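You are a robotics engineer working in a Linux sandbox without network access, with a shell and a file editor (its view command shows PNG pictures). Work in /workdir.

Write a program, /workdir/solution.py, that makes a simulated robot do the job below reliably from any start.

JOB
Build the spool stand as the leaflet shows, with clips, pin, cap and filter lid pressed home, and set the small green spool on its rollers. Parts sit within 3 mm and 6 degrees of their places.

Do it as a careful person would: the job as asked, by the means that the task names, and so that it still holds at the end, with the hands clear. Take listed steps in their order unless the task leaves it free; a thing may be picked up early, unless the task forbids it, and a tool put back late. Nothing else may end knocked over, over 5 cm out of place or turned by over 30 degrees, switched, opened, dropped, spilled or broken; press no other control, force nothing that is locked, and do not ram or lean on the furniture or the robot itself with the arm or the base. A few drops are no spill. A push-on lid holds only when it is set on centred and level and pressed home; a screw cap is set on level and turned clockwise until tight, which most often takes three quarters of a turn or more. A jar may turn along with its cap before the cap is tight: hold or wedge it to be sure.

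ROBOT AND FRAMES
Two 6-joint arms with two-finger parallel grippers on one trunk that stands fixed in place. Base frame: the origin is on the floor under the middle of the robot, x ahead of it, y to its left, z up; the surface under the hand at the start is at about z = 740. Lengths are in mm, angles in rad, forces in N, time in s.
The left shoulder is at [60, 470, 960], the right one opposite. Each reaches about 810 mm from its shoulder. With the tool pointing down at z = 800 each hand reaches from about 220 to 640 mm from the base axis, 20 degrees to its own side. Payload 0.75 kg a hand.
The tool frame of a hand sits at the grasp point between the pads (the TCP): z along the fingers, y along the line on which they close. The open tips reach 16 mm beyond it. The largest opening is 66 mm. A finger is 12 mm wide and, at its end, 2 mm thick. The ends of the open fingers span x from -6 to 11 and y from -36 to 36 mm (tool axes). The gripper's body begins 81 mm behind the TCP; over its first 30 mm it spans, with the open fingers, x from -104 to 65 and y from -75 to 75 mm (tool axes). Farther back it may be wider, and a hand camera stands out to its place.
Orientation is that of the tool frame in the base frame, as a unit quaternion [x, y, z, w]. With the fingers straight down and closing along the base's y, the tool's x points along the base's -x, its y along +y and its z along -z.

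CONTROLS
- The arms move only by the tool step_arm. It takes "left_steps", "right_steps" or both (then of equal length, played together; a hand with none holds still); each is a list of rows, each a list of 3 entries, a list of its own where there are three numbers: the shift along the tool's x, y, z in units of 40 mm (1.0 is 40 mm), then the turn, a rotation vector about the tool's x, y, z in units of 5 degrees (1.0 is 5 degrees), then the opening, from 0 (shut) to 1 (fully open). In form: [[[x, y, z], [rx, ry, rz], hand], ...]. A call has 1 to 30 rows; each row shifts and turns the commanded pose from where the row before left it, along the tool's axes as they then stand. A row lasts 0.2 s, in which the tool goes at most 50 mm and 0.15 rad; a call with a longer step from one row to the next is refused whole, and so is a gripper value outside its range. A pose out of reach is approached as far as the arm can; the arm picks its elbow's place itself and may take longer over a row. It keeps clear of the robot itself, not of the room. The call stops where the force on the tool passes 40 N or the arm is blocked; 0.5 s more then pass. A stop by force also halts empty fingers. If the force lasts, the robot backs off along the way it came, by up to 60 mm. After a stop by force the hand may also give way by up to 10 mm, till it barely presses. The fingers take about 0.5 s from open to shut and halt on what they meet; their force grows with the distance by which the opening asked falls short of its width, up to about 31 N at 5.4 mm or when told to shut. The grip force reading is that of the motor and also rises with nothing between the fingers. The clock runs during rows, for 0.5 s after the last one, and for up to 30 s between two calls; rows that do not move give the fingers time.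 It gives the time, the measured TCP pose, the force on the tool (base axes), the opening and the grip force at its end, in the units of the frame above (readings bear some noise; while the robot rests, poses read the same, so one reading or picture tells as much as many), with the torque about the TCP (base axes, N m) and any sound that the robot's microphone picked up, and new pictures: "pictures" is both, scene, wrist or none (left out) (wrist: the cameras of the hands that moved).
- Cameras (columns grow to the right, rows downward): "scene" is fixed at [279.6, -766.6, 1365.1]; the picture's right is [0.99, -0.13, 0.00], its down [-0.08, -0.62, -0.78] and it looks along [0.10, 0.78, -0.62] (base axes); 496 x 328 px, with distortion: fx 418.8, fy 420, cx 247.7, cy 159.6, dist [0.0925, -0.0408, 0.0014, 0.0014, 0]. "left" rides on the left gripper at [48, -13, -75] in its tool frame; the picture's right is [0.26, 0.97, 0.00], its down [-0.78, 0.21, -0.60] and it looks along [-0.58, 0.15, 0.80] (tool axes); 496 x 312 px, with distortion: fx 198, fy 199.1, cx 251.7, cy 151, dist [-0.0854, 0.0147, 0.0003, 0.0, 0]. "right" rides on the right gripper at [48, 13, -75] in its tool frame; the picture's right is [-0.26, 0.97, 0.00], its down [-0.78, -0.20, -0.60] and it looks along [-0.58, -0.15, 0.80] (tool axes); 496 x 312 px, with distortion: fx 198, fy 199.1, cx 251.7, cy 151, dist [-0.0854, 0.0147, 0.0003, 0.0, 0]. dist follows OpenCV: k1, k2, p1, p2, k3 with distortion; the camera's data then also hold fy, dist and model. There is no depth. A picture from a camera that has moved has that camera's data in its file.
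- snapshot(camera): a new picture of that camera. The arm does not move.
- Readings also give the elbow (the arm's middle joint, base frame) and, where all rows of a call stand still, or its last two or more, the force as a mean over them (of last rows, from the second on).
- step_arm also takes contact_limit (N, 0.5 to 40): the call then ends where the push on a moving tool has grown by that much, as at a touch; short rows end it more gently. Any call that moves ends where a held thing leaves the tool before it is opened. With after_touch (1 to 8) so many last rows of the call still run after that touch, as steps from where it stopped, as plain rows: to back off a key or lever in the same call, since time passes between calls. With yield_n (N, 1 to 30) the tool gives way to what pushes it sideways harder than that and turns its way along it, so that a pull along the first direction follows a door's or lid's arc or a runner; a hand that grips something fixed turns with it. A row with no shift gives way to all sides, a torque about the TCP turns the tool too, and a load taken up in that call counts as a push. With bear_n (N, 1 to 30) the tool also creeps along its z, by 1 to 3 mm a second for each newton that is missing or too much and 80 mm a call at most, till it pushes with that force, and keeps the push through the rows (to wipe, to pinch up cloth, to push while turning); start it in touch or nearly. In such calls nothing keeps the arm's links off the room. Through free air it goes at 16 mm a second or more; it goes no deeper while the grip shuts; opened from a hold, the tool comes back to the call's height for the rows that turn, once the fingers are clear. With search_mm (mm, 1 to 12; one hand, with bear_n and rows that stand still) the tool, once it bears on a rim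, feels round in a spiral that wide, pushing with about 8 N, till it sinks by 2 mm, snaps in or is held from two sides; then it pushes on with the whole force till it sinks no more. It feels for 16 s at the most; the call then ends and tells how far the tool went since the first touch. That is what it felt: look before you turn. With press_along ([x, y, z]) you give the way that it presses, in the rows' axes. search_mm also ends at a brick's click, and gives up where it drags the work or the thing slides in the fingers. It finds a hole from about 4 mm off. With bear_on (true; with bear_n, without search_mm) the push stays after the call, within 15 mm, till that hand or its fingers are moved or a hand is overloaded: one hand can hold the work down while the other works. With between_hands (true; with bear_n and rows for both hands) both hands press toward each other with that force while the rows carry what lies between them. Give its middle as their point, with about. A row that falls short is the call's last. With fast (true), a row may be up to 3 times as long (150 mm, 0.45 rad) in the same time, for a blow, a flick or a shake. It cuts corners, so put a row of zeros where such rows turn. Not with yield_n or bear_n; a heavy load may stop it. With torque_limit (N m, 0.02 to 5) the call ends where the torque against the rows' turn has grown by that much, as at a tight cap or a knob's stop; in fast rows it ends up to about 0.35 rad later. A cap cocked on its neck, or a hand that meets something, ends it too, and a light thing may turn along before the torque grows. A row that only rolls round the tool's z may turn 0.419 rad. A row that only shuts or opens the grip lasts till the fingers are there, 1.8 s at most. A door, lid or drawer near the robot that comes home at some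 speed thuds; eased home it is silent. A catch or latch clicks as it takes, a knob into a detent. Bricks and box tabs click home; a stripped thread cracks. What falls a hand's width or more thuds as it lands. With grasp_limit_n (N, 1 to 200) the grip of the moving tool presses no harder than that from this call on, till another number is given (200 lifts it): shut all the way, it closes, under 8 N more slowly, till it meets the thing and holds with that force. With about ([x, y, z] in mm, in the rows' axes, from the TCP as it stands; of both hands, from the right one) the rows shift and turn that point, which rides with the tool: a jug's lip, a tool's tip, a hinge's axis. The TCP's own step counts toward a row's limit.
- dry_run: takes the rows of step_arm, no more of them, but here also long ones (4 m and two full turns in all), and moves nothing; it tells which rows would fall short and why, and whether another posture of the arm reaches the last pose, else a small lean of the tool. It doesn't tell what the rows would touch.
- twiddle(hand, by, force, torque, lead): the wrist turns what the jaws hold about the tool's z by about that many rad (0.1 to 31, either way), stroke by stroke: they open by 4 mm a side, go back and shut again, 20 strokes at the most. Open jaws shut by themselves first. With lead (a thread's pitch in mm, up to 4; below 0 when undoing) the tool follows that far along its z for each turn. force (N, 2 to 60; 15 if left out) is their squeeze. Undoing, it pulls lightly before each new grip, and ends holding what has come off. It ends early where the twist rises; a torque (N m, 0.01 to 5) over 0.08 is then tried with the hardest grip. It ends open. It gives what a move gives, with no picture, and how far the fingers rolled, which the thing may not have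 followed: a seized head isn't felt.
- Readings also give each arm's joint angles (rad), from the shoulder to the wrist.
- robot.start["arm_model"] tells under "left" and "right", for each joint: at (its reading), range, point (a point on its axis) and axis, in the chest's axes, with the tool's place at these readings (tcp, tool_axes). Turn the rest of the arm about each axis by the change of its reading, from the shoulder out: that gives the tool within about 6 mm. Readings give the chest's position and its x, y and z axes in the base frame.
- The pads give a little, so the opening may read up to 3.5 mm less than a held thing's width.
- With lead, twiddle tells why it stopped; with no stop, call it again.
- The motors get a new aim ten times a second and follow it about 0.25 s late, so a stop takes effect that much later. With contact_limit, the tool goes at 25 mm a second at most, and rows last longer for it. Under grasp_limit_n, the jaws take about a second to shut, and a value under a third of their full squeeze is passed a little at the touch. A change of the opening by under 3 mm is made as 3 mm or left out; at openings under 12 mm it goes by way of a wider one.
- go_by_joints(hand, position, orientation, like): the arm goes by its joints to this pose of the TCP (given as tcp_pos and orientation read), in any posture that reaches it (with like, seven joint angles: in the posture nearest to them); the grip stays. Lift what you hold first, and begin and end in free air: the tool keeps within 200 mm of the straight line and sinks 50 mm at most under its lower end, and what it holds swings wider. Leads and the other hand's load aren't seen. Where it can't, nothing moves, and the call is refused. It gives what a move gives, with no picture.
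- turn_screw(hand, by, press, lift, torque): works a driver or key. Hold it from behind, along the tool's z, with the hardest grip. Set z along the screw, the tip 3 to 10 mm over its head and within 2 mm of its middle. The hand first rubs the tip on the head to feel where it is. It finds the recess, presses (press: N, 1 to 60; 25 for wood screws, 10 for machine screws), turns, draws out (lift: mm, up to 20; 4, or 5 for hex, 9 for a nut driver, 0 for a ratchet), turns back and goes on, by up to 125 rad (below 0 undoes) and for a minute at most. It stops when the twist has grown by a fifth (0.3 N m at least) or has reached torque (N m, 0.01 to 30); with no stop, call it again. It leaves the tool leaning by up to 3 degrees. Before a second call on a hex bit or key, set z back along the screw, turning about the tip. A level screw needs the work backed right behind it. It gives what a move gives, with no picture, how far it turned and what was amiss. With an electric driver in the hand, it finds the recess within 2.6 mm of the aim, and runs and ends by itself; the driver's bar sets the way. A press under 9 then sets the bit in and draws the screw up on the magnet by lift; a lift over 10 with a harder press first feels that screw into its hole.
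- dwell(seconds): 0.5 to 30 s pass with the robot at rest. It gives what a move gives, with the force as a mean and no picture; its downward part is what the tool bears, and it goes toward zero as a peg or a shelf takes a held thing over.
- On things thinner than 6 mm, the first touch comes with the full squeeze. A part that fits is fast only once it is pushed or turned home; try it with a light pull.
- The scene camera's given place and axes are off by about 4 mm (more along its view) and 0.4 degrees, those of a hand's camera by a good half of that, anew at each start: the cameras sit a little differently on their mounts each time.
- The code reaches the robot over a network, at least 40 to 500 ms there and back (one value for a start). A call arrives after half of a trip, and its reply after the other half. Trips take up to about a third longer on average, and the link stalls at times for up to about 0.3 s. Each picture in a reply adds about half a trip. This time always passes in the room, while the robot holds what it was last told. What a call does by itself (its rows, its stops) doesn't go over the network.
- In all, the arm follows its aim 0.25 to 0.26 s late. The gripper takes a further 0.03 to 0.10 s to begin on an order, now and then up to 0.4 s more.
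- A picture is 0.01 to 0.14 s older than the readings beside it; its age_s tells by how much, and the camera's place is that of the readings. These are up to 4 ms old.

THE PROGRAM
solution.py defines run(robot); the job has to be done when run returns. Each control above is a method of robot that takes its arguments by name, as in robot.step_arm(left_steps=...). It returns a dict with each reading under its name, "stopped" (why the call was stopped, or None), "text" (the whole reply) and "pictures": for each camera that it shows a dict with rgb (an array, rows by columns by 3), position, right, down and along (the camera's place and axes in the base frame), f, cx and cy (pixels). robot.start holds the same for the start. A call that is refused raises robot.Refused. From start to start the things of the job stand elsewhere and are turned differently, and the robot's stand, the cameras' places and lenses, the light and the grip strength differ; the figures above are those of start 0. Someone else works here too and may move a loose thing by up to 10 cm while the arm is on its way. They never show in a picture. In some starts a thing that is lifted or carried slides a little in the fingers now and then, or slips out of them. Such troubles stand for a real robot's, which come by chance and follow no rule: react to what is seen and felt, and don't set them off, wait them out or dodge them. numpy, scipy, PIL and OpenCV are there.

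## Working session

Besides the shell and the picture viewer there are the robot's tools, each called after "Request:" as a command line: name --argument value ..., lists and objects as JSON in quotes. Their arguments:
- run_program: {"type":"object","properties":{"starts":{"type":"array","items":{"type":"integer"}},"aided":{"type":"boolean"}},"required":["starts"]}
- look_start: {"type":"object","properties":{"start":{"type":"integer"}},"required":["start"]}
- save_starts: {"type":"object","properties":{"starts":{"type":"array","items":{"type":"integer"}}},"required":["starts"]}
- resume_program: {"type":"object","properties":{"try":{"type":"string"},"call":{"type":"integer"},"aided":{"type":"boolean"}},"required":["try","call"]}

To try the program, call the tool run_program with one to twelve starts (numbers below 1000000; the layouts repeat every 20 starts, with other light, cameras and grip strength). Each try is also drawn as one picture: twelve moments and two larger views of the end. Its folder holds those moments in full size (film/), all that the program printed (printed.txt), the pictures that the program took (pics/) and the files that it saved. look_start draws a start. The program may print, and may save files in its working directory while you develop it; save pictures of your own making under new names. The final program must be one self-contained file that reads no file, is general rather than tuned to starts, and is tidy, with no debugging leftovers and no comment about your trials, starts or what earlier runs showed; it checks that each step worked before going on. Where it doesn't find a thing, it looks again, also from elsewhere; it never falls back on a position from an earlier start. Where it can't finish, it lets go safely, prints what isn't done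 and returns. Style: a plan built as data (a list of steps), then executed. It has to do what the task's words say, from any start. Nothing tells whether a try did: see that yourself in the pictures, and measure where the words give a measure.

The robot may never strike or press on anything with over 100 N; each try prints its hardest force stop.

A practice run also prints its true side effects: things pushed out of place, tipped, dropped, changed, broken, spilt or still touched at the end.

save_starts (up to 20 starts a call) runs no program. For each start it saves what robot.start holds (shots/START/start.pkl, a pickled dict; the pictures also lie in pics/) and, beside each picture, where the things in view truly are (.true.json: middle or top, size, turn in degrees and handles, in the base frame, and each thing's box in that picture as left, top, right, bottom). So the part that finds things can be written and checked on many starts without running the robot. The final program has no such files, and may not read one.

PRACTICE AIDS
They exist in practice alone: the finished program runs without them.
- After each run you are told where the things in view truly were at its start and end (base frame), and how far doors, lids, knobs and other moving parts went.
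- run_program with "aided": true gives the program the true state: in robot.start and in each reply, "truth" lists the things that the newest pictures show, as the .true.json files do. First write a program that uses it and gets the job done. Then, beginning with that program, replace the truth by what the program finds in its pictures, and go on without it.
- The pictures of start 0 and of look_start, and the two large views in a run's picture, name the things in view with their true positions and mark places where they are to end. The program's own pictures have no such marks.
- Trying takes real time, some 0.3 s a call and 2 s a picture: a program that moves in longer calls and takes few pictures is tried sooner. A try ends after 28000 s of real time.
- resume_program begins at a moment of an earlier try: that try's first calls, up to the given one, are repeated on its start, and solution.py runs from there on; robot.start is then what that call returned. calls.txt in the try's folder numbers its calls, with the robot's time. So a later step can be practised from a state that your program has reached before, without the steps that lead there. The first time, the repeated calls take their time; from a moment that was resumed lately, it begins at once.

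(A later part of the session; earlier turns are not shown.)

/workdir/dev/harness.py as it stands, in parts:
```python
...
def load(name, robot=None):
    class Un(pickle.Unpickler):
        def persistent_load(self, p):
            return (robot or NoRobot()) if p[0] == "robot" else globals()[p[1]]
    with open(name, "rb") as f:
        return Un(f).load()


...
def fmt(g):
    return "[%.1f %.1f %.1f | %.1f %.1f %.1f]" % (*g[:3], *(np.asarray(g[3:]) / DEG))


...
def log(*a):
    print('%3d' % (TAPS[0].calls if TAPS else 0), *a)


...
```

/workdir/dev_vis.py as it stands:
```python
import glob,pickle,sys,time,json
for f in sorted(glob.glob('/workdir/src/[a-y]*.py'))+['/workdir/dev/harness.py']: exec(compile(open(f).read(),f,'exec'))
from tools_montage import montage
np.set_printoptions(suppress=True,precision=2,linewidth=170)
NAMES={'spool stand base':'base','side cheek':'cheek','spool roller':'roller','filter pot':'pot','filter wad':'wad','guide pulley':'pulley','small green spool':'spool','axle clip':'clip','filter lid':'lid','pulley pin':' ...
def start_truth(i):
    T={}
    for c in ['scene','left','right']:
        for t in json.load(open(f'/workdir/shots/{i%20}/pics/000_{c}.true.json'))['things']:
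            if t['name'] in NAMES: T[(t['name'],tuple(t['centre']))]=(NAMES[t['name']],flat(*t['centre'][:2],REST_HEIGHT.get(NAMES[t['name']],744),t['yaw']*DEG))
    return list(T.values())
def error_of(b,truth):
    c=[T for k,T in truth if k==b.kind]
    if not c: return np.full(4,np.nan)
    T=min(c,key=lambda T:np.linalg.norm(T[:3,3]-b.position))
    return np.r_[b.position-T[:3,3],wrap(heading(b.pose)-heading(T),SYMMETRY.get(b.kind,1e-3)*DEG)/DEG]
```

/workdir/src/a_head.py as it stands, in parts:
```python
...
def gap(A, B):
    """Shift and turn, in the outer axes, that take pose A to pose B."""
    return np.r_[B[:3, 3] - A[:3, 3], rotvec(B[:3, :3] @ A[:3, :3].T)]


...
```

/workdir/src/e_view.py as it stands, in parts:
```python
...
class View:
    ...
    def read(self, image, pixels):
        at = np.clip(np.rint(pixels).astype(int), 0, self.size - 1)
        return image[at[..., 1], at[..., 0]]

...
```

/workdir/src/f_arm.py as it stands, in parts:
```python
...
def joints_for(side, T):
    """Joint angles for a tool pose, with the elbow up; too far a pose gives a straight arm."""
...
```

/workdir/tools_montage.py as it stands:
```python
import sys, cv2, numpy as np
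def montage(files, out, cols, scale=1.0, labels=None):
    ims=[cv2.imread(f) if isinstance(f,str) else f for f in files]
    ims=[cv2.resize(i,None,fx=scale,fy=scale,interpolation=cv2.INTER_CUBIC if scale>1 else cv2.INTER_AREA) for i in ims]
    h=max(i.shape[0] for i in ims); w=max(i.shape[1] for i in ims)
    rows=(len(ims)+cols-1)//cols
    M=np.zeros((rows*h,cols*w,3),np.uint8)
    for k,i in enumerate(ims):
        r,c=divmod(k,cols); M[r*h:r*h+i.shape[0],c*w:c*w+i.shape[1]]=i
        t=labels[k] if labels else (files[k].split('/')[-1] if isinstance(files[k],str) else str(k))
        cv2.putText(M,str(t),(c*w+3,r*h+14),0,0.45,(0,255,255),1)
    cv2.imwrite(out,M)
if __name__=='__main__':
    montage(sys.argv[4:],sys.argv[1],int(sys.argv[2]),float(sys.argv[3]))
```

```bash
cd /workdir; grep -v '^$' runs/021_start5/printed.txt | grep -v found | cut -c1-150
```

```text
 13 forget cheek [211.9  -8.5 744. ]
 18 base[417.4 134.3] clip[ 357.7 -255.2] clip[ 355.3 -199.9] clip[ 353. -145.] clip[350.6 -90.1] lid[ 432.3 -237. ] pot[426.  -91.7] wad[ 429.  -161.
 18 route 41 [417.4 134.3 -95.2] [377.4  22.3  -0.2] 102 -> 19 41 left
 25 base down [-0.5 0.3 -0.2 | 0.2 0.0 0.1]
 29 slid [-18.4 -19.1 1.2 | -1.1 0.3 -0.6] [16.  -6.3 -2.6] 
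 32 route 11 [391.3  50.3  -9. ] [375.3  18.3   1. ] 26 -> 18 11 left
 36 base down [-0.1 0.1 -2.9 | 0.1 0.0 0.1]
 38 slid [-11.1 -13.4 1.1 | -1.0 0.0 -0.3] [ 6.9 -0.8 -7. ] 
 41 route 5 [383.6  30.9  -0.1] [375.6  22.9  -0.1] 23 -> 19 5 left
 41 == cheek in its slot left price 4 lean 0/0
 42 hover True 0.79 [0.6 -0.4 0.1 | -0.0 -0.1 -0.1]
 43 around True 0.71 [1.2 0.3 3.1 | 0.1 -1.2 0.1]
 46 shut 6.6 32.9 True 0.86 [-0.5 -0.0 0.2 | 0.3 -2.2 -0.3]
 48 see 0.99 0.93 [-4.4 5.3 43.8 | 2.6 0.3 0.1] in hand [-0.0 -0.1 -0.3 | 0.8 -0.0 0.2]
 49 see 1.00 0.94 [4.5 -1.1 20.7 | -0.1 -0.0 0.2] in hand [-0.1 0.1 -0.3 | 0.6 -0.1 0.2]
 50 try 0 [4.0 -0.7 12.8 | -0.4 -0.2 0.2] [ 5.5 -6.9 11.4] 
 52 see 1.00 0.95 [1.4 -0.5 20.1 | 0.0 -0.4 0.0] in hand [-0.2 0.0 -0.1 | 0.4 -0.3 0.3]
 53 try 1 [-0.5 -0.6 8.8 | -0.1 -0.1 -0.1] [-4.4  4.8  2.9] 
 54 in [-0.6 -0.7 -0.6 | -0.1 -0.1 -0.1] [ 0.3 -2.4  5.9] 
 57 left True 0.90 [-0.2 -0.2 -1.3 | -0.1 -0.2 0.0] 
 57 == cheek in its slot left price 8 lean 10/10
 58 hover True 0.76 [-0.0 -0.2 0.0 | -0.1 -0.2 -0.0]
 59 around True 0.89 [-0.9 -0.8 0.1 | -0.2 -0.6 -0.4]
 60 shut 6.2 33.1 True 0.97 [-0.2 -0.4 0.0 | -0.2 0.3 -0.2]
 62 see 0.80 0.94 [-4.7 0.8 50.5 | 0.8 -0.1 0.3] in hand [0.5 0.9 -0.1 | -0.5 -0.1 0.0]
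 63 see 0.88 0.88 [2.7 1.1 17.3 | 0.0 -0.2 -0.3] in hand [0.4 0.9 -0.1 | -0.6 -0.2 0.0]
 64 try 0 [3.4 -0.0 12.7 | -0.4 -0.5 -0.1] [ 1.8 -1.5  9.2] 
 66 see 0.87 0.77 [2.3 1.1 17.9 | -0.1 -0.1 0.3] in hand [0.4 0.8 -0.1 | -0.5 -0.2 -0.0]
 67 try 1 [2.4 0.1 12.4 | -0.4 -0.4 0.1] [-0.1  0.8  9.3] 
 69 see 0.90 0.96 [-0.7 2.5 18.1 | 0.8 0.3 -0.1] in hand [0.3 0.9 -0.1 | -0.6 -0.4 -0.0]
 70 try 2 [1.0 -0.2 12.1 | 0.1 -0.2 -0.2] [ 3.1 -3.2  9.2] 
 72 see 0.90 0.96 [0.6 -1.1 21.1 | -0.2 -0.2 -0.1] in hand [0.3 0.8 -0.1 | -0.6 -0.4 0.0]
 73 try 3 [1.5 -1.7 12.8 | -0.4 -0.1 -0.2] [ 1.2 -0.5  9.4] 
 75 see 0.81 0.95 [0.0 1.6 18.5 | -0.0 0.0 -0.1] in hand [0.3 0.9 -0.2 | -0.6 -0.3 0.2]
 76 try 4 [0.4 0.7 9.6 | -0.1 -0.1 -0.1] [ 0.9 -1.1  2.9] 
 77 in [0.3 0.0 -1.0 | 0.0 -0.1 -0.1] [-7.4 10.9  4.8] 
 80 left True 0.89 [0.4 1.0 -1.0 | 1.0 -0.1 -0.0] 
 80 == roller in its notches left price 1 lean 0/0
 81 hover True 0.90 [-0.1 -0.2 0.1 | 0.0 -0.1 0.3]
 82 around True 0.75 [1.7 0.6 -0.8 | -0.1 -0.2 -0.6]
 85 shut 20.7 33.4 True 0.73 [0.1 0.3 0.8 | 0.4 -0.1 -0.3]
 87 see 0.99 0.87 [-4.8 3.9 56.3 | 0.3 0.2 0.1] in hand [-0.1 0.2 -0.9 | -0.4 -0.1 0.1]
 88 see 0.96 0.90 [1.3 -0.5 24.8 | 0.3 -0.1 0.2] in hand [-0.1 0.2 -1.0 | -0.4 0.1 -0.1]
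 89 try 0 [0.5 -1.4 14.9 | -0.2 0.2 -0.1] [ 0.8 -1.6  2.6] 
 90 in [0.6 -1.2 -0.1 | -0.1 0.2 -0.1] [-0.3 -0.9  9.1] 
 93 left True 0.97 [0.6 -1.2 -1.0 | 0.2 0.2 -0.1] 
 93 == roller in its notches left price 8 lean 5/5
 94 hover True 0.90 [0.1 0.2 -0.2 | -0.0 0.0 -0.1]
 95 around True 0.82 [-0.6 1.1 0.4 | 0.1 -0.1 0.1]
 97 shut 20.7 33.1 True 0.79 [-0.0 -0.3 0.7 | 0.0 -0.0 0.2]
 99 see 1.00 0.85 [-0.5 2.3 55.5 | 0.7 -0.1 -0.1] in hand [0.2 0.3 -0.6 | 0.0 -0.1 -0.1]
100 see 0.98 0.80 [-0.9 -1.2 26.3 | -0.2 -0.0 0.2] in hand [0.2 0.3 -0.6 | 0.0 0.0 -0.2]
101 try 0 [0.5 -0.3 14.7 | -0.3 0.2 0.3] [ 0.8 -3.2  2.5] 
102 in [0.5 -0.7 -0.1 | -0.4 0.2 0.2] [-1.5  3.2  6.9] 
105 left True 0.91 [0.3 -1.2 -0.4 | 0.5 0.2 0.2] 
105 == clip over an axle right price 21 lean 0/0
107 hover True 0.79 [-0.0 -0.0 -0.0 | -0.0 -0.0 -0.5]
108 around True 0.82 [-1.5 -0.3 0.8 | 0.2 0.0 -0.1]
112 shut 12.9 32.9 True 0.79 [-0.5 -1.0 -0.9 | 0.0 -0.5 1.1]
114 see 0.96 0.90 0.70 [1.2 -2.1 47.8 | -0.1 1.4 0.4] in hand [1.1 -0.0 1.2 | 0.4 1.4 -0.8]
115 see 1.00 0.84 0.75 [0.2 0.1 15.0 | -0.2 0.4 -0.8] in hand [1.2 -0.1 1.3 | 0.6 1.8 -0.5]
116 try 0 [-0.2 0.9 6.4 | 0.1 -0.0 0.1] [1.6 2.7 3. ] 
117 in [0.0 1.4 1.2 | 0.3 -0.0 0.2] [-0.3  2.   8.3] 
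118 press 8 [0.1 1.4 0.8 | 0.3 -0.0 -0.3] [-1.6 -4.  14.1] 
119 press 14 [-0.0 0.8 -0.1 | 0.3 0.3 -0.3] [ 1.2  3.  18.8] heard: snap
122 left True 0.78 [0.1 -0.2 -0.2 | -0.5 0.8 -1.3] snapped
122 == clip over an axle right price 23 lean 0/0
123 hover True 0.93 [0.2 -0.1 -0.1 | -0.0 -0.0 -0.3]
124 around True 0.83 [0.7 1.7 3.3 | 0.6 -0.3 0.4]
128 shut 12.9 32.8 True 0.80 [-0.5 -0.5 0.1 | 0.6 -0.8 0.3]
130 see 0.98 0.95 0.76 [-1.2 -1.0 47.9 | -0.4 1.1 0.4] in hand [0.3 -0.2 -0.1 | 1.3 0.5 -0.2]
131 see 0.99 0.93 0.73 [-0.4 -2.5 15.4 | -0.9 0.7 -0.4] in hand [0.4 -0.3 -0.1 | 1.7 0.9 -0.1]
132 try 0 [-0.2 -0.8 5.4 | -0.3 0.0 -0.0] [ 6.  11.4 -2.8] 
133 in [0.2 0.7 0.8 | 0.5 -0.3 0.0] [-1.  -0.6  8.1] 
134 press 8 [0.2 1.1 0.7 | 0.5 0.1 0.2] [-4.6 -8.  10.5] 
135 press 14 [0.0 1.2 -0.2 | 0.4 0.2 -0.4] [ -3.7 -10.5  14.3] heard: snap
138 left True 1.00 [-0.2 0.4 -0.5 | -0.5 1.2 -1.4] snapped
138 == clip over an axle right price 21 lean 0/0
139 hover True 0.96 [0.3 -0.1 -0.1 | 0.0 -0.0 -0.2]
140 around True 0.83 [-0.9 0.4 0.5 | 0.1 0.4 0.5]
141 shut 13.3 33.0 True 0.89 [-0.3 0.2 1.0 | 0.5 -0.3 0.1]
143 see 0.91 1.00 0.78 [-3.0 -0.4 46.1 | -0.5 1.9 0.6] in hand [-0.2 -0.2 -0.9 | 0.6 0.7 -0.2]
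144 see 0.85 0.89 0.83 [1.2 0.5 16.0 | -0.6 0.2 -0.3] in hand [-0.1 -0.3 -0.9 | 1.1 1.0 0.1]
145 try 0 [0.0 -0.6 5.2 | -0.2 0.1 0.0] [ 6.1 10.6 -0.7] 
146 in [0.6 0.7 0.8 | 0.3 -0.2 -0.0] [-0.4 -1.3  6.2] 
147 press 8 [0.5 1.3 0.7 | 0.3 0.0 -0.1] [ -9.  -12.6  10.1] 
148 press 14 [0.5 1.3 -0.4 | 0.4 -0.0 -0.1] [ 2.1  2.  17.7] heard: snap
151 left True 0.80 [-0.0 -0.0 -0.5 | -0.5 0.5 -0.4] snapped
151 == clip over an axle right price 45 lean 20/20
152 hover True 0.90 [0.1 0.0 -0.0 | 0.0 -0.0 0.0]
153 around True 0.87 [0.0 0.1 -1.0 | -0.1 0.4 0.0]
158 shut 13.3 32.6 True 0.96 [-0.2 0.4 -0.3 | 0.5 -0.9 0.2]
160 see 0.87 0.89 0.86 [-3.4 0.0 42.4 | -1.1 0.2 0.6] in hand [-0.3 -0.6 0.5 | 1.5 -0.9 -0.7]
161 see 0.00 0.99 0.91 [1.8 -1.4 17.7 | -0.3 -0.2 -0.7] in hand [-0.2 -0.6 0.4 | 1.8 -1.0 -0.6]
162 try 0 [1.4 -0.8 4.1 | -0.1 0.0 -0.4] [-1.5 -3.1  2.2] 
163 in [1.8 1.0 0.3 | 0.4 -0.5 -0.2] [5.3 9.1 6.3] 
164 press 8 [1.8 0.6 0.1 | 0.5 0.0 -0.6] [ -5.6 -14.   10. ] 
165 press 14 [1.5 0.3 -0.8 | 0.5 0.1 -0.6] [ 7.  11.  15.9] heard: snap
168 left True 1.00 [0.5 0.3 -0.9 | 0.4 -0.6 -0.8] snapped
168 == filter pot in its hole right price 32 lean 10/10
169 hover True 0.82 [-0.0 -0.2 -0.0 | 0.0 -0.1 -4.1]
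170 around True 0.66 [-0.8 -0.5 -0.1 | 0.3 0.0 2.6]
171 shut 28.9 33.5 True 0.85 [-1.0 -0.7 0.9 | 0.1 -1.4 1.1]
173 see 1.00 0.85 [-10.4 -5.4 47.0 | 0.1 0.5 0.1] in hand [0.3 -0.4 -0.9 | 0.5 -1.3 -1.1]
174 see 1.00 0.72 [-0.4 -0.5 18.4 | -0.1 0.1 0.1] in hand [0.4 -0.4 -0.9 | 0.5 -1.3 -1.1]
175 try 0 [-0.4 -0.4 4.1 | -0.3 0.2 0.1] [-10.6 -15.9   2.6] 
176 in [0.3 0.4 1.2 | -0.1 0.0 -0.0] [0.9 1.5 3.5] 
179 left True 0.90 [-0.2 -0.1 0.9 | 0.4 -0.2 0.0] 
179 == wad in the pot right price 72 lean 15/15
180 hover True 0.83 [-0.0 0.1 -0.0 | 0.0 -0.1 0.1]
181 around True 0.87 [0.4 0.3 -0.4 | 0.3 -0.2 -3.9]
182 shut 17.9 32.9 True 0.61 [1.7 1.2 0.9 | 1.0 -1.6 2.7]
184 see 1.00 0.59 [-2.6 1.7 64.5 | 1.1 -0.1 4.1] in hand [-3.7 -0.5 0.2 | -1.6 -2.9 -6.6]
185 see 1.00 0.66 [2.6 0.1 31.8 | -6.4 1.1 1.1] in hand [-4.0 -1.8 2.8 | 1.1 3.0 -8.2]
186 try 0 [0.2 -1.9 17.9 | -0.5 0.4 0.3] [11.5 16.5 -3.7] 
187 in [1.1 -0.8 12.1 | 0.1 0.1 0.0] [3.5 2.  2.9] 
190 left True 0.80 [1.0 0.7 1.5 | -1.7 0.5 -0.1] 
190 == lid on the pot right price 18 lean 15/15
191 hover True 0.99 [-0.1 0.1 -0.0 | 0.0 -0.1 -1.8]
192 around True 0.83 [0.6 -0.0 -3.3 | -0.2 0.4 -3.5]
194 shut 35.1 32.8 True 0.88 [-0.8 -0.5 0.2 | 0.2 -1.0 -0.7]
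196 see 1.00 0.82 [-5.3 2.6 38.2 | 0.0 0.7 0.3] in hand [0.5 -0.3 -0.1 | 0.6 -1.1 0.6]
197 see 1.00 0.73 [0.2 -1.5 8.0 | -0.3 0.2 0.3] in hand [0.5 -0.3 -0.0 | 0.7 -1.0 0.6]
198 try 0 [1.0 -0.1 4.9 | 0.1 -0.1 0.4] [ -8.3 -10.8   6.7] 
200 see 1.00 0.72 [-0.8 -1.4 7.9 | -0.0 0.2 0.0] in hand [0.5 -0.3 0.1 | 0.6 -1.0 0.6]
201 try 1 [1.1 0.9 5.6 | 0.3 0.1 0.1] [-11.6 -15.2   4.4] 
202 search [2.3 2.7 -0.5 | 0.6 -0.4 0.1] [-4.4 -5.9  8.3] the right tool went since the first touch: [0.0, 0.4, -5.1] / heard: snap / stopped in row 2
203 in [2.3 2.9 7.0 | 0.8 -0.5 0.1] [ 5.5  8.6 -5.2] 
206 left True 0.91 [-0.7 -0.8 3.0 | 5.5 -4.9 0.0] snapped
206 == pin in its hole right price 27 lean 25/25
209 hover True 0.56 [-0.1 -0.0 -0.0 | -0.0 -0.0 0.2]
210 around True 0.60 [0.9 -0.3 -4.9 | -0.0 0.1 -1.0]
212 shut 6.6 33.5 True 0.65 [-0.2 -0.0 -0.6 | 0.0 0.1 -0.5]
214 see 0.99 0.00 [-1.8 -1.7 48.4 | -0.3 0.3 -0.5] in hand [0.4 0.1 0.4 | 0.1 0.0 0.4]
215 see 0.98 0.00 [-1.1 1.3 18.1 | 0.1 0.1 0.2] in hand [0.4 0.1 0.4 | 0.1 0.0 0.4]
216 try 0 [-0.5 1.7 12.8 | 0.4 0.1 0.2] [-4.  -4.6  8.6] 
218 see 1.00 0.00 [0.8 1.3 24.1 | 0.2 -0.2 0.1] in hand [0.4 0.1 0.4 | 0.1 0.0 0.4]
219 try 1 [-0.4 2.4 12.8 | 0.6 0.3 0.3] [-4.1 -4.2  9.7] 
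220 search [0.6 2.3 2.2 | 2.5 -0.6 0.2] [3.8 4.4 8.5] the right tool went since the first touch: [0.3, -1.2, -10.6] / stopped in row 2 (right hand): i
221 in [1.1 2.6 5.8 | 0.7 -0.4 0.6] [-18.8 -20.8   1.5] 
222 press 8 [1.0 2.5 5.3 | 0.4 -0.3 0.6] [ -8.  -10.1   9.6] 
223 press 14 [1.0 2.5 5.2 | 0.4 -0.3 -0.2] [ -9.9 -11.1  14.7] 
224 press 20 [1.0 2.5 4.7 | 0.4 -0.4 -0.0] [-9.2 -9.3 18.8] 
225 press 25 [0.4 0.2 -3.2 | -0.3 0.1 0.1] [-7.3 -7.1 18. ] heard: snap
228 left False 0.00 [0.0 0.1 -3.2 | -0.3 0.2 -0.1] snapped
228 == pulley on the pin right price 81 lean 25/25
231 hover True 0.88 [0.1 -0.3 0.0 | -0.0 -0.0 14.0]
232 around True 0.85 [1.0 -1.1 -1.0 | -0.2 -0.2 -1.0]
235 shut 30.0 33.1 True 0.80 [0.4 0.5 -0.4 | 0.1 0.2 -1.5]
237 see 1.00 0.77 [-2.5 -2.1 57.0 | -0.2 0.4 -0.4] in hand [-0.2 -0.1 0.6 | 0.7 0.1 2.1]
238 see 1.00 0.79 [-1.9 -2.1 26.4 | -1.0 0.6 -2.3] in hand [-0.1 -0.1 0.5 | 1.7 0.2 4.0]
239 try 0 [0.9 2.0 25.3 | 0.8 -0.1 0.0] [10.2 15.   0.4] 
241 see 1.00 0.79 [0.9 0.9 33.6 | 0.5 -0.3 -0.2] in hand [-0.0 -0.1 0.5 | 1.8 0.2 4.4]
242 try 1 [1.2 1.3 21.9 | 0.1 -0.1 -0.1] [-8.  -9.4  2.8] 
243 in [0.7 0.2 0.7 | 0.0 -0.1 -0.2] [0.4 3.  8.3] 
246 left True 0.87 [0.4 0.1 0.6 | 0.2 0.0 -0.5] 
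246 == cap on the pin right price 42 lean 20/20
247 hover True 0.96 [0.1 0.5 -0.0 | 0.0 -0.0 -0.1]
248 around True 0.94 [2.0 0.5 -0.1 | 0.4 -0.7 5.3]
253 shut 14.0 33.1 True 0.91 [1.1 0.1 0.5 | 0.6 -0.6 0.0]
255 see 0.99 0.88 [-5.2 2.1 41.4 | -0.0 -0.7 0.2] in hand [-1.5 -0.4 0.2 | 0.3 -1.3 -0.1]
256 see 1.00 0.72 [3.9 -1.5 14.8 | 0.1 -0.4 0.0] in hand [-1.5 -0.4 0.3 | 0.3 -1.4 -0.1]
257 try 0 [3.7 0.0 9.1 | 0.5 -0.2 0.1] [ 8.3 10.2  8.9] 
259 see 1.00 0.76 [1.4 -3.9 9.7 | -0.5 -0.2 -0.2] in hand [-1.7 -0.4 0.5 | 0.3 -1.8 -0.4]
260 try 1 [2.3 -0.1 9.4 | 0.3 -0.2 -0.0] [-13.1 -16.7   5.2] 
261 search [2.3 2.5 -0.6 | 0.5 -0.4 0.2] [ -8.6 -11.4   7.2] the right tool went since the first touch: [0.4, 0.0, -1.1] / heard: snap / stopped in ro
262 in [1.2 -0.5 -0.4 | 0.1 -0.3 0.3] [ 18.8  22.6 -11.3] 
265 left True 0.96 [1.3 0.7 0.0 | 0.4 -0.7 0.4] snapped
265 == spool on the rollers left price 4 lean 0/0
269 hover False 0.39 [0.0 0.0 0.0 | 0.0 0.0 0.0]
270 around True 0.71 [-1.0 0.8 1.6 | 0.2 -0.3 0.0]
273 shut 44.5 32.8 True 0.90 [0.0 0.2 -0.8 | -0.2 0.3 0.1]
275 see 1.00 0.97 [-5.2 4.8 33.7 | 1.1 0.9 -0.3] in hand [0.1 -0.4 0.7 | 0.5 -0.2 -0.1]
276 see 1.00 0.90 [4.8 -0.9 14.3 | -0.4 -0.5 0.3] in hand [0.1 -0.5 0.6 | 0.7 -0.2 -0.1]
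277 try 0 [4.7 -1.2 3.2 | -0.5 -0.5 0.3] [ 2.1 -3.8  5.1] 
278 in [4.0 -2.3 2.8 | -0.9 -0.4 0.4] [-1.4  1.3  5.1] 
279 press 8 [-2.5 -4.3 -0.7 | -0.4 -0.1 -0.4] [-4.2  3.5  9. ] 
282 left True 0.99 [-2.0 -3.9 0.6 | -0.4 -0.2 -0.1] 
The spool stand is built and the spool is on its rollers.
............................................................
```

```bash
cd /workdir && grep -v '^$' runs/021_start2/printed.txt | grep -v found | cut -c1-170 | head -90
```

```text
 18 base[432.4  49.5] pot[ 358.  -189.3] wad[ 352.2 -259. ] pulley[ 427.  -265.6] holder[ 432.7 -195.6] clip[ 279.  -232.5] clip[ 283.7 -177.6] clip[ 269.2 -342.7] clip[ 
 18 route 45 [432.4  49.5 107.4] [344.4  -6.5 -12.6] 42 -> 0 45 left
 24 base down [-0.2 -0.5 -0.8 | 0.2 0.3 -0.0]
 29 slid [-26.4 -15.1 2.5 | -0.1 1.3 -2.6] [ 18.9 -12.5  -5. ] 
 32 route 8 [369.    7.7 -10.2] [353.   -8.3 -15.2] 9 -> 0 8 left
 36 base down [1.1 -2.2 2.2 | -0.2 -0.2 -0.1]
 38 slid [-17.5 -11.3 1.0 | 0.2 0.9 -1.2] [ 17.9 -15.9  -3.4] 
 41 route 7 [370.2   3.  -14. ] [346.2  -5.  -14. ] 6 -> 0 7 left
 45 base down [0.5 -1.2 1.3 | -0.0 -0.0 -0.0]
 47 slid [-17.8 -9.7 0.9 | 0.2 0.9 -1.9] [ 17.7 -14.5  -5. ] 
 50 route 7 [364.2   5.1 -12.3] [348.2 -10.9 -12.3] 6 -> 0 7 left
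 54 base down [0.0 0.6 -0.4 | 0.0 -0.1 0.1]
 56 slid [-18.2 -11.3 1.1 | 0.2 1.0 -0.4] [ 18.4 -15.7  -3.4] 
 59 route 6 [366.1   0.8 -13. ] [358.1  -7.2 -18. ] 6 -> 0 6 left
 67 base down [-0.8 0.1 2.4 | -0.2 -0.1 0.0]
 69 slid [-10.5 -5.7 -0.0 | -0.1 -0.1 -1.6] [ 14.2 -13.7  -0.4] 
 72 route 5 [368.8  -2.5 -16.3] [368.8 -10.5 -21.3] 4 -> 0 5 left
 72 == cheek in its slot left price 3 lean 0/0
 73 hover True 0.95 [0.2 0.3 -0.1 | 0.0 -0.0 -0.0]
 74 around True 0.94 [1.6 -2.6 2.9 | -0.1 0.5 0.3]
 76 shut 6.3 32.4 True 0.91 [0.4 0.1 -0.7 | -0.3 1.1 -0.1]
 78 see 1.00 0.95 [-6.4 4.9 39.6 | 2.4 0.2 -0.7] in hand [0.0 0.6 0.4 | -0.1 -0.1 0.2]
 79 see 1.00 0.95 [3.5 -2.5 20.5 | -0.2 -0.1 0.2] in hand [0.1 0.6 0.4 | -0.1 -0.0 0.1]
 80 try 0 [1.8 -0.6 11.7 | -0.2 -0.2 0.2] [ 3.9 -7.6  7.2] 
 82 see 0.99 0.92 [1.3 -3.5 24.5 | -0.8 -0.9 0.1] in hand [0.1 0.6 0.1 | -0.2 -0.2 -0.0]
 83 try 1 [-0.8 0.6 8.7 | -0.2 0.1 0.2] [-2.4  4.1  3.2] 
 84 in [-0.5 -0.3 -0.4 | -0.2 0.2 0.3] [-7.7 16.   4.8] 
 87 left True 0.93 [-0.1 -0.3 -1.4 | -0.0 -0.2 0.1] 
 87 == cheek in its slot left price 8 lean 10/10
 88 hover True 0.80 [0.9 -0.7 0.2 | -0.1 -0.1 -0.1]
 89 around True 0.73 [-0.3 -1.1 0.9 | -0.2 -0.4 -0.4]
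 93 shut 6.5 33.4 True 0.93 [-0.3 0.0 -0.8 | -0.0 -2.0 -0.2]
 95 see 0.82 0.82 [-4.2 2.2 47.7 | 2.4 -0.3 0.6] in hand [0.2 0.1 0.7 | -0.1 0.4 -0.4]
 96 see 0.84 0.86 [-0.1 1.6 19.3 | 0.6 0.4 -0.4] in hand [0.3 0.3 0.5 | -0.3 0.4 -0.5]
 97 try 0 [-0.2 -0.3 9.0 | 0.2 0.1 0.3] [ 1.6 -1.1  2.5] 
 98 in [0.6 -0.6 2.0 | -0.1 0.2 0.4] [-6.6  9.  10.3] 
 99 press 8 [0.7 -0.5 2.0 | -0.1 0.2 0.4] [-4.4  6.1 18.3] 
102 left True 0.87 [0.9 1.0 0.1 | 1.3 -0.4 0.0] 
102 == roller in its notches left price 4 lean 0/0
103 hover True 0.93 [-3.7 4.7 -0.0 | 0.0 -0.1 -10.1]
104 around True 0.82 [0.4 -1.9 -0.5 | -0.3 -0.1 0.1]
107 shut 20.6 32.8 True 0.89 [0.6 -0.0 0.5 | -0.1 -0.0 -0.2]
109 see 0.94 0.93 [-4.7 4.6 55.1 | -0.0 0.3 -0.5] in hand [0.7 -0.0 -0.6 | -0.1 -0.1 0.2]
110 see 1.00 0.90 [-0.1 -2.7 27.0 | 0.1 0.2 0.4] in hand [0.7 -0.0 -0.7 | -0.1 -0.1 0.2]
111 try 0 [0.7 -2.0 19.7 | -0.0 -0.2 0.4] [-0.3 -2.7  6.8] 
113 see 1.00 0.89 [0.4 -0.7 27.2 | -0.0 -0.0 0.1] in hand [0.7 -0.0 -0.7 | -0.1 -0.1 0.2]
114 try 1 [0.4 -0.0 14.9 | 0.1 -0.1 -0.0] [-1.1  2.7  2. ] 
115 in [0.2 -0.9 -0.5 | -0.1 -0.2 -0.1] [-0.4 -0.1  5.9] 
118 left True 0.95 [0.1 -1.5 -1.2 | 0.1 -0.2 0.1] 
118 == roller in its notches left price 5 lean 0/0
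119 hover True 0.70 [-0.6 -0.1 -0.0 | 0.0 -0.1 0.0]
120 around True 0.52 [-1.2 1.4 -2.9 | 0.1 0.4 -0.2]
123 shut 20.8 33.1 True 0.71 [0.7 -0.3 -1.7 | 0.1 -3.0 0.5]
125 see 0.97 0.74 [-5.1 -1.4 50.5 | 0.5 1.0 -0.4] in hand [1.1 0.3 1.9 | -0.0 3.0 -0.6]
126 see 0.98 0.76 [2.7 -0.6 28.4 | -0.3 -0.2 0.2] in hand [1.0 0.3 2.0 | -0.0 2.8 -0.5]
127 try 0 [-0.8 0.5 16.0 | 0.1 -0.0 -0.0] [-2.8  5.5  4.5] 
128 in [0.1 0.7 -0.3 | -0.2 -0.1 0.3] [-1.9  3.7  3.8] 
131 left True 0.95 [-0.5 0.9 -1.4 | -0.1 -0.1 0.1] 
131 == clip over an axle right price 21 lean 0/0
133 hover True 0.94 [0.6 -0.0 -0.0 | 0.0 -0.0 -0.2]
134 around True 0.87 [-1.8 -1.5 -0.9 | -0.3 0.2 -0.4]
136 shut 12.8 33.1 True 0.83 [-0.7 -1.2 -0.0 | -0.1 -0.8 0.3]
138 see 1.00 0.93 0.65 [1.2 -3.5 45.1 | 0.1 1.0 0.1] in hand [1.3 -0.0 0.4 | 0.3 1.1 0.1]
139 see 0.99 0.96 0.73 [0.4 -0.7 19.4 | 0.1 0.6 -0.4] in hand [1.3 -0.1 0.6 | 0.4 1.3 0.4]
140 try 0 [-0.1 -0.5 3.5 | -0.3 0.3 -0.0] [ 0.1 -2.9  3. ] 
141 in [0.7 2.1 1.4 | 0.4 -0.1 0.0] [1.2 2.9 9.3] 
142 press 8 [0.7 1.9 0.2 | 0.6 -0.3 0.0] [ 1.1  6.7 15.1] heard: snap
145 left True 0.93 [-0.4 0.3 -0.4 | 0.2 1.0 0.0] snapped
145 == clip over an axle right price 21 lean 0/0
146 hover True 1.00 [0.3 -0.1 -0.0 | 0.0 0.0 -0.2]
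147 around True 0.73 [2.4 1.5 1.3 | 0.2 -0.3 0.2]
150 shut 12.8 33.1 True 0.72 [-0.5 -0.5 0.6 | 0.3 -0.7 0.5]
152 see 1.00 0.94 0.76 [-1.7 -3.8 43.7 | -0.0 0.4 -0.5] in hand [0.3 0.0 -0.6 | 0.2 0.2 0.2]
153 see 0.97 0.82 0.73 [-0.3 -1.8 16.8 | -0.6 0.8 -0.5] in hand [0.5 -0.0 -0.6 | 0.4 0.5 0.3]
154 try 0 [0.5 1.7 5.0 | 0.3 0.1 -0.1] [ 0.5 -0.4  3. ] 
155 in [1.6 5.3 2.8 | 1.0 -0.2 0.0] [ 4.6 10.8 10.5] 
156 press 8 [1.1 3.9 2.8 | 1.0 -0.1 -0.4] [4.6 8.7 9.9] 
157 press 14 [0.8 2.6 2.5 | 0.6 -0.0 -0.0] [ -3.1 -11.5  19.7] 
158 press 20 [0.9 2.5 2.5 | 0.6 0.1 -0.1] [ -4.4 -13.2  24.6] 
159 press 25 [1.3 3.4 2.9 | 1.0 0.0 -0.2] [ 1.3  0.2 30.9] 
160 press 30 [0.8 2.0 2.7 | 0.6 0.4 -0.3] [ -5.3 -13.4  33. ] 
161 press 34 [0.8 3.0 2.7 | 0.8 0.4 -0.5] [2.5 6.6 2.4] stopped in row 2 (right hand): the force on the tool passed its limit at 40 N (the readings are from after the sto
164 left False 0.00 [-0.6 3.0 2.4 | 0.6 0.6 -0.5] 
clip over an axle, attempt 1: the part did not snap home
164 == clip over an axle right price 22 lean 0/0
167 hover True 0.97 [0.1 -0.2 0.0 | -0.0 -0.0 1.0]
168 around True 0.71 [0.9 -0.2 0.8 | -0.0 -0.0 0.6]
169 shut 13.0 33.5 True 0.75 [-0.7 0.0 0.6 | 0.3 -1.2 1.3]
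171 see 1.00 0.93 0.73 [0.8 -2.4 42.0 | -1.1 1.0 0.2] in hand [-0.2 -0.4 -0.6 | 1.9 0.3 -1.0]
172 see 0.99 0.93 0.76 [-0.6 -1.7 16.1 | -0.2 0.5 -0.7] in hand [-0.0 -0.4 -0.5 | 2.0 0.6 -0.6]
```

```bash
cd /workdir && python3 - <<'E'
exec(open('dev_vis.py').read())
L=pickle.load(open('runs/021_start5/log.pkl','rb'))
for l in L:
    if 200<=l['call']<=209 or 219<=l['call']<=231 or 260<=l['call']<=266:
        s=l['side'];print(l['call'],l['t'],'z %.1f'%l['reading'][2,3],'cmd-read',fmt(gap(l['reading'],l['command'])),1e3*(joints_for(s,l['command'])-joints_for(s,l['reading'])),l['force'],l['notes'][60:330])
E
grep -v '^$' runs/021_start2/printed.txt | grep -v found | cut -c1-130 | sed -n '91,135p'
```

```text
200 420.8 z 800.7 cmd-read [4.4 5.0 18.6 | 1.6 -0.9 0.2] [ -2.58 -18.31 -22.2    5.68   9.76  -6.68] [ 8.7 10.3 -0.9] 
201 422.4 z 798.3 cmd-read [5.1 3.7 8.6 | 1.1 -1.2 -0.2] [ -1.23  -5.91 -12.88  -6.55  -9.01   3.51] [-11.6 -15.2   4.4] 
202 425.1 z 792.3 cmd-read [0.0 0.0 0.0 | 0.0 0.0 0.0] [0. 0. 0. 0. 0. 0.] [-4.38 -5.89  8.31] / heard: snap / stopped in row 2 (right hand): it sank and bears again, or is held from two sides; the commanded pose is now the measured one
203 426.2 z 799.7 cmd-read [4.7 2.6 14.8 | 1.2 -1.1 -0.2] [ -2.23 -20.82  -4.24  -4.76  -3.33   2.89] [ 5.5  8.6 -5.2] 
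204 427.2 z 801.3 cmd-read [6.9 4.1 18.0 | 1.6 -1.2 -0.2] [ -5.18 -16.76 -21.76   0.9    3.75  -2.12] [-3.3 -2.2 -6. ] 
205 428.6 z 805.2 cmd-read [5.0 2.9 14.1 | 1.2 -0.7 -0.2] [ -4.41 -12.93 -17.77   2.81   6.06  -1.01] [ 0.75  2.2  -4.72] 
206 430.1 z 863.7 cmd-read [4.8 3.2 15.5 | 1.5 -0.8 -0.4] [ -3.92  -7.95 -30.78   2.96   9.97   3.68] [ 0.2 -0.5 -5.9] 
207 431.9 z 868.5 cmd-read [4.0 1.9 15.1 | 1.4 -1.1 -0.2] [ -3.24 -19.74  -6.04  -0.35  -5.     0.16] [ 1.4  2.8 -4.8] 
209 434.6 z 829.8 cmd-read [2.8 4.4 22.2 | 1.6 -1.6 -0.2] [  3.04 -36.6   -2.13  -3.92   0.32   9.63] [11.9 10.  -3.8] 
219 450.9 z 793.9 cmd-read [0.8 1.2 1.2 | 0.3 -0.6 0.0] [  1.59  -4.46   7.09  -2.64 -13.98  -2.06] [-4.1 -4.2  9.7] 
220 454.8 z 783.1 cmd-read [0.0 0.0 0.0 | 0.0 0.0 0.0] [0. 0. 0. 0. 0. 0.] [3.81 4.41 8.51] ] / stopped in row 2 (right hand): it sank and bears again, or is held from two sides; the commanded pose is now the measured one
221 456.2 z 786.8 cmd-read [1.4 5.0 2.9 | 0.5 -0.7 -0.2] [  5.49   7.44 -21.51  -6.7   -3.64  10.87] [-18.8 -20.8   1.5] 
222 457.5 z 786.4 cmd-read [-5.3 -4.2 -18.2 | -1.5 1.0 -0.2] [ 3.81 19.9  15.03 -7.74 -6.22  8.27] [ -8.  -10.1   9.6] 
223 458.7 z 786.3 cmd-read [-7.0 -10.2 -30.3 | -2.7 1.8 0.4] [-0.98 37.57 15.02 -8.19  5.48 -5.21] [ -9.9 -11.1  14.7] 
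224 459.9 z 785.8 cmd-read [-10.0 -15.3 -41.6 | -3.7 2.9 0.3] [-3.61 50.5  23.36 -6.85  9.53 -5.43] [-9.2 -9.3 18.8] 
225 461.2 z 777.9 cmd-read [-12.5 -17.8 -43.6 | -4.1 3.1 0.3] [-2.6  43.65 43.84 -9.09  2.59 -5.26] [-7.3 -7.1 18. ] 
226 462.4 z 779.7 cmd-read [3.9 6.1 16.3 | 1.7 -1.3 -0.0] [  1.36 -19.39  -7.66   4.65  -9.89  -1.79] [-12.3 -14.7  -5.7] 
227 463.8 z 782.9 cmd-read [2.4 3.1 13.1 | 0.9 -0.9 0.1] [  1.05 -18.71  -2.24  -1.64  -1.15  -0.7 ] [-4.96 -4.92 -3.59] 
228 465.3 z 841.7 cmd-read [1.5 3.0 17.0 | 1.3 -0.9 -0.1] [  0.49 -24.93  -0.23   4.18  -2.43   0.43] [-0.9 -0.9 -5.6] 
229 466.9 z 850.2 cmd-read [-0.1 2.2 10.0 | 0.7 -0.7 0.1] [  2.56 -17.72   5.75  -0.14  -5.41  -0.92] [ 0.1  1.1 -3.8] 
231 470.0 z 811.3 cmd-read [4.1 2.0 16.9 | 1.4 -1.5 -0.1] [ -3.25 -32.05   3.65  11.78  -7.15  -8.82] [ 7.4  5.  -3.3] 
260 517.4 z 802.9 cmd-read [0.3 7.0 9.4 | 1.2 -0.6 0.6] [  4.48   2.39 -31.86   6.55   6.2   -7.1 ] [-13.1 -16.7   5.2] 
261 520.0 z 792.9 cmd-read [0.0 0.0 0.0 | 0.0 0.0 0.0] [0. 0. 0. 0. 0. 0.] [ -8.61 -11.45   7.21] / heard: snap / stopped in row 2 (right hand): it sank and bears again, or is held from two sides; the commanded pose is now the measured one
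262 521.0 z 793.1 cmd-read [2.8 7.1 26.0 | 1.8 -1.2 -0.2] [  2.96 -25.5  -28.77   2.15  17.55   4.04] [ 18.8  22.6 -11.3] 
263 522.1 z 793.2 cmd-read [5.1 5.3 21.6 | 1.6 -1.1 0.1] [ -2.2  -16.62 -32.2    4.86  14.06  -6.55] [11.  14.2 -8.8] 
264 523.3 z 801.7 cmd-read [3.4 3.0 13.1 | 0.8 -0.5 0.1] [ -1.94  -3.38 -33.65   3.79  19.66  -6.88] [ 9.11 12.95 -4.53] 
265 524.7 z 865.4 cmd-read [4.0 3.6 17.0 | 1.4 -0.8 0.0] [ -2.82   2.51 -54.96   6.09  24.73  -6.27] [-0.9  0.  -5.4] 
266 526.7 z 966.7 cmd-read [2.3 1.0 15.0 | 1.4 -0.9 -0.2] [ -2.68  -9.62 -24.71   2.66   5.69   0.24] [ 0.  -0.6 -5.4] 
173 try 0 [-0.3 -1.0 6.5 | -0.4 0.1 -0.4] [-1.1 -4.1  3. ] 
174 in [0.4 0.8 1.0 | 0.4 -0.2 -0.2] [0.3 2.3 6.6] 
175 press 8 [0.1 0.6 0.9 | 0.3 -0.2 -0.2] [-3.5 -9.3  9.7] 
176 press 14 [-0.1 0.7 -0.1 | 0.3 0.3 -0.5] [-2.5 -9.8 15.1] heard: snap
179 left True 1.00 [-0.5 0.5 -0.6 | -0.1 1.4 -1.9] snapped
179 == clip over an axle right price 22 lean 0/0
180 hover True 1.00 [0.0 0.0 -0.0 | 0.0 -0.0 -0.0]
181 around True 0.69 [-0.5 0.7 2.3 | 0.2 -0.1 0.1]
183 shut 12.8 32.9 True 0.69 [-0.6 -0.7 0.5 | 0.2 -1.0 1.0]
185 see 0.99 1.00 0.66 [-1.5 -2.0 43.1 | -0.4 1.4 0.5] in hand [0.8 -0.2 -0.4 | 1.0 0.7 -0.8]
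186 see 0.91 0.75 0.65 [0.8 0.5 16.9 | 0.4 0.8 -0.1] in hand [1.1 -0.2 -0.4 | 1.1 1.3 -0.5]
187 try 0 [0.3 -0.5 5.6 | -0.0 0.0 0.0] [3.2 1.7 4.1] 
188 in [1.2 0.6 0.7 | 0.3 -0.2 -0.0] [ 0.  -2.7  7. ] 
189 press 8 [1.2 1.0 0.4 | 0.4 -0.2 -0.1] [ 2.9  3.4 12.3] 
190 press 14 [1.1 0.2 -0.4 | 0.2 -0.1 -0.5] [-2.1 -7.2 17.6] heard: snap
193 left True 0.84 [-0.2 0.2 -0.7 | 0.4 0.7 -0.4] snapped
193 == clip over an axle left price 28 lean 0/0
195 hover True 0.82 [-2.8 -3.8 -0.9 | 3.4 -3.1 -0.5]
196 around True 0.84 [-2.4 0.5 0.4 | -3.0 1.2 -0.1]
199 shut 12.8 32.9 True 0.79 [0.8 -0.0 0.3 | 0.1 0.4 0.8]
201 base unseen 0.00
204 base unseen 0.00
207 base unseen 0.00
209 see 0.87 0.00 0.88 [-94.7 -24.5 94.6 | 5.7 9.9 -5.8] in hand [-0.2 0.4 -0.3 | -2.1 1.4 -0.3]
210 see 0.00 0.00 0.88 [-1.4 1.4 14.4 | 0.7 0.4 0.1] in hand [0.1 0.5 -0.5 | -2.7 1.8 -0.4]
211 try 0 [2.0 -2.6 14.4 | -0.5 -0.2 -0.1] [-0.9  0.9 11.9] 
213 see 0.00 0.00 0.91 [3.0 -3.9 21.7 | -0.1 -0.1 -0.1] in hand [0.3 0.5 -0.7 | -2.9 2.1 -0.4]
214 try 1 [3.2 -3.5 14.9 | -0.3 -0.4 -0.0] [ 4.  -4.9 14.4] 
215 search [3.1 -2.8 14.8 | -0.3 -0.5 0.8] [ 0.3  0.8 10.5] the left tool went since the first touch: [-0.5, 0.8, 0.1]
217 see 0.00 0.00 0.83 [-10.2 -11.9 20.5 | -0.5 0.3 -0.2] in hand [0.3 0.4 -0.8 | -3.0 2.2 -0.4]
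218 try 2 [-9.6 -11.9 14.7 | -1.0 0.2 -0.6] [-0.4 -3.8 18.7] 
220 see 0.00 0.00 0.86 [-5.1 -6.5 21.2 | -0.0 0.3 -0.4] in hand [0.5 0.5 -0.9 | -3.1 2.4 -0.4]
221 try 3 [-3.9 -7.2 14.8 | -0.3 0.2 -0.6] [-4.   2.9 20.7] 
222 search [-6.0 -6.8 14.8 | 0.0 -0.2 0.3] [-0.   0.8 10.5] the left tool went since the first touch: [-2.6, 0.2, 0.1]
224 see 0.00 0.00 0.87 [-5.1 -3.5 18.9 | 0.3 0.3 -0.7] in hand [0.6 0.5 -1.0 | -3.2 2.6 -0.3]
225 try 4 [-2.8 -4.7 15.0 | -0.7 0.1 -0.2] [-0.6 -2.5 21. ] 
227 see 0.00 0.00 0.84 [-4.5 -4.5 17.7 | 0.1 0.2 -0.4] in hand [0.7 0.6 -1.1 | -3.4 2.7 -0.3]
228 try 5 [-3.3 -5.2 15.1 | -0.5 0.0 -0.6] [-1.  -2.5 22.3] 
229 search [-4.4 -4.2 15.1 | 0.0 -0.1 0.8] [-0.1  0.8 10.6] the left tool went since the first touch: [-1.0, 0.7, 0.1]
231 see 0.00 0.00 0.89 [-0.2 -0.8 15.0 | 0.3 0.2 -0.2] in hand [0.8 0.6 -1.2 | -3.4 2.9 -0.3]
232 try 6 [0.3 -1.7 15.0 | -0.1 -0.1 0.1] [ 2.3 -2.  18.1] 
234 see 0.00 0.00 0.91 [-1.6 1.4 15.2 | 0.8 0.4 0.2] in hand [0.9 0.6 -1.3 | -3.6 3.0 -0.2]
235 try 7 [1.3 -1.4 15.3 | -0.5 -0.0 -0.3] [-0.4 -1.1 18.8] 
236 search [1.0 -0.3 15.0 | -0.3 -0.4 0.8] [-0.1  1.  10.5] the left tool went since the first touch: [-0.5, 0.7, 0.1]
238 see 0.00 0.00 0.90 [3.3 -1.1 15.3 | -0.3 -0.1 0.2] in hand [1.0 0.7 -1.4 | -3.7 3.1 -0.2]
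```

```bash
cd /workdir && cat > tmp/grid.py <<'E'
import sys,cv2,numpy as np,glob
d=sys.argv[1];cols=int(sys.argv[2]);k=1320/cols/992
ims=[]
for n in sys.argv[3:]:
    f=sorted(glob.glob(f'/workdir/runs/{d}*/v{int(n):04d}_*.jpg'))[-1]
    im=cv2.resize(cv2.imread(f),None,fx=k,fy=k,interpolation=cv2.INTER_AREA)
    cv2.putText(im,f.split('/')[-1][1:-4],(4,14),0,0.5,(0,255,255),1);ims.append(im)
while len(ims)%cols: ims.append(ims[0]*0)
cv2.imwrite('/workdir/tmp/m.png',np.vstack([np.hstack(ims[i:i+cols]) for i in range(0,len(ims),cols)]))
E
python3 tmp/grid.py 021_start2 2 102 153 164 201
```

```text
(no output)
```

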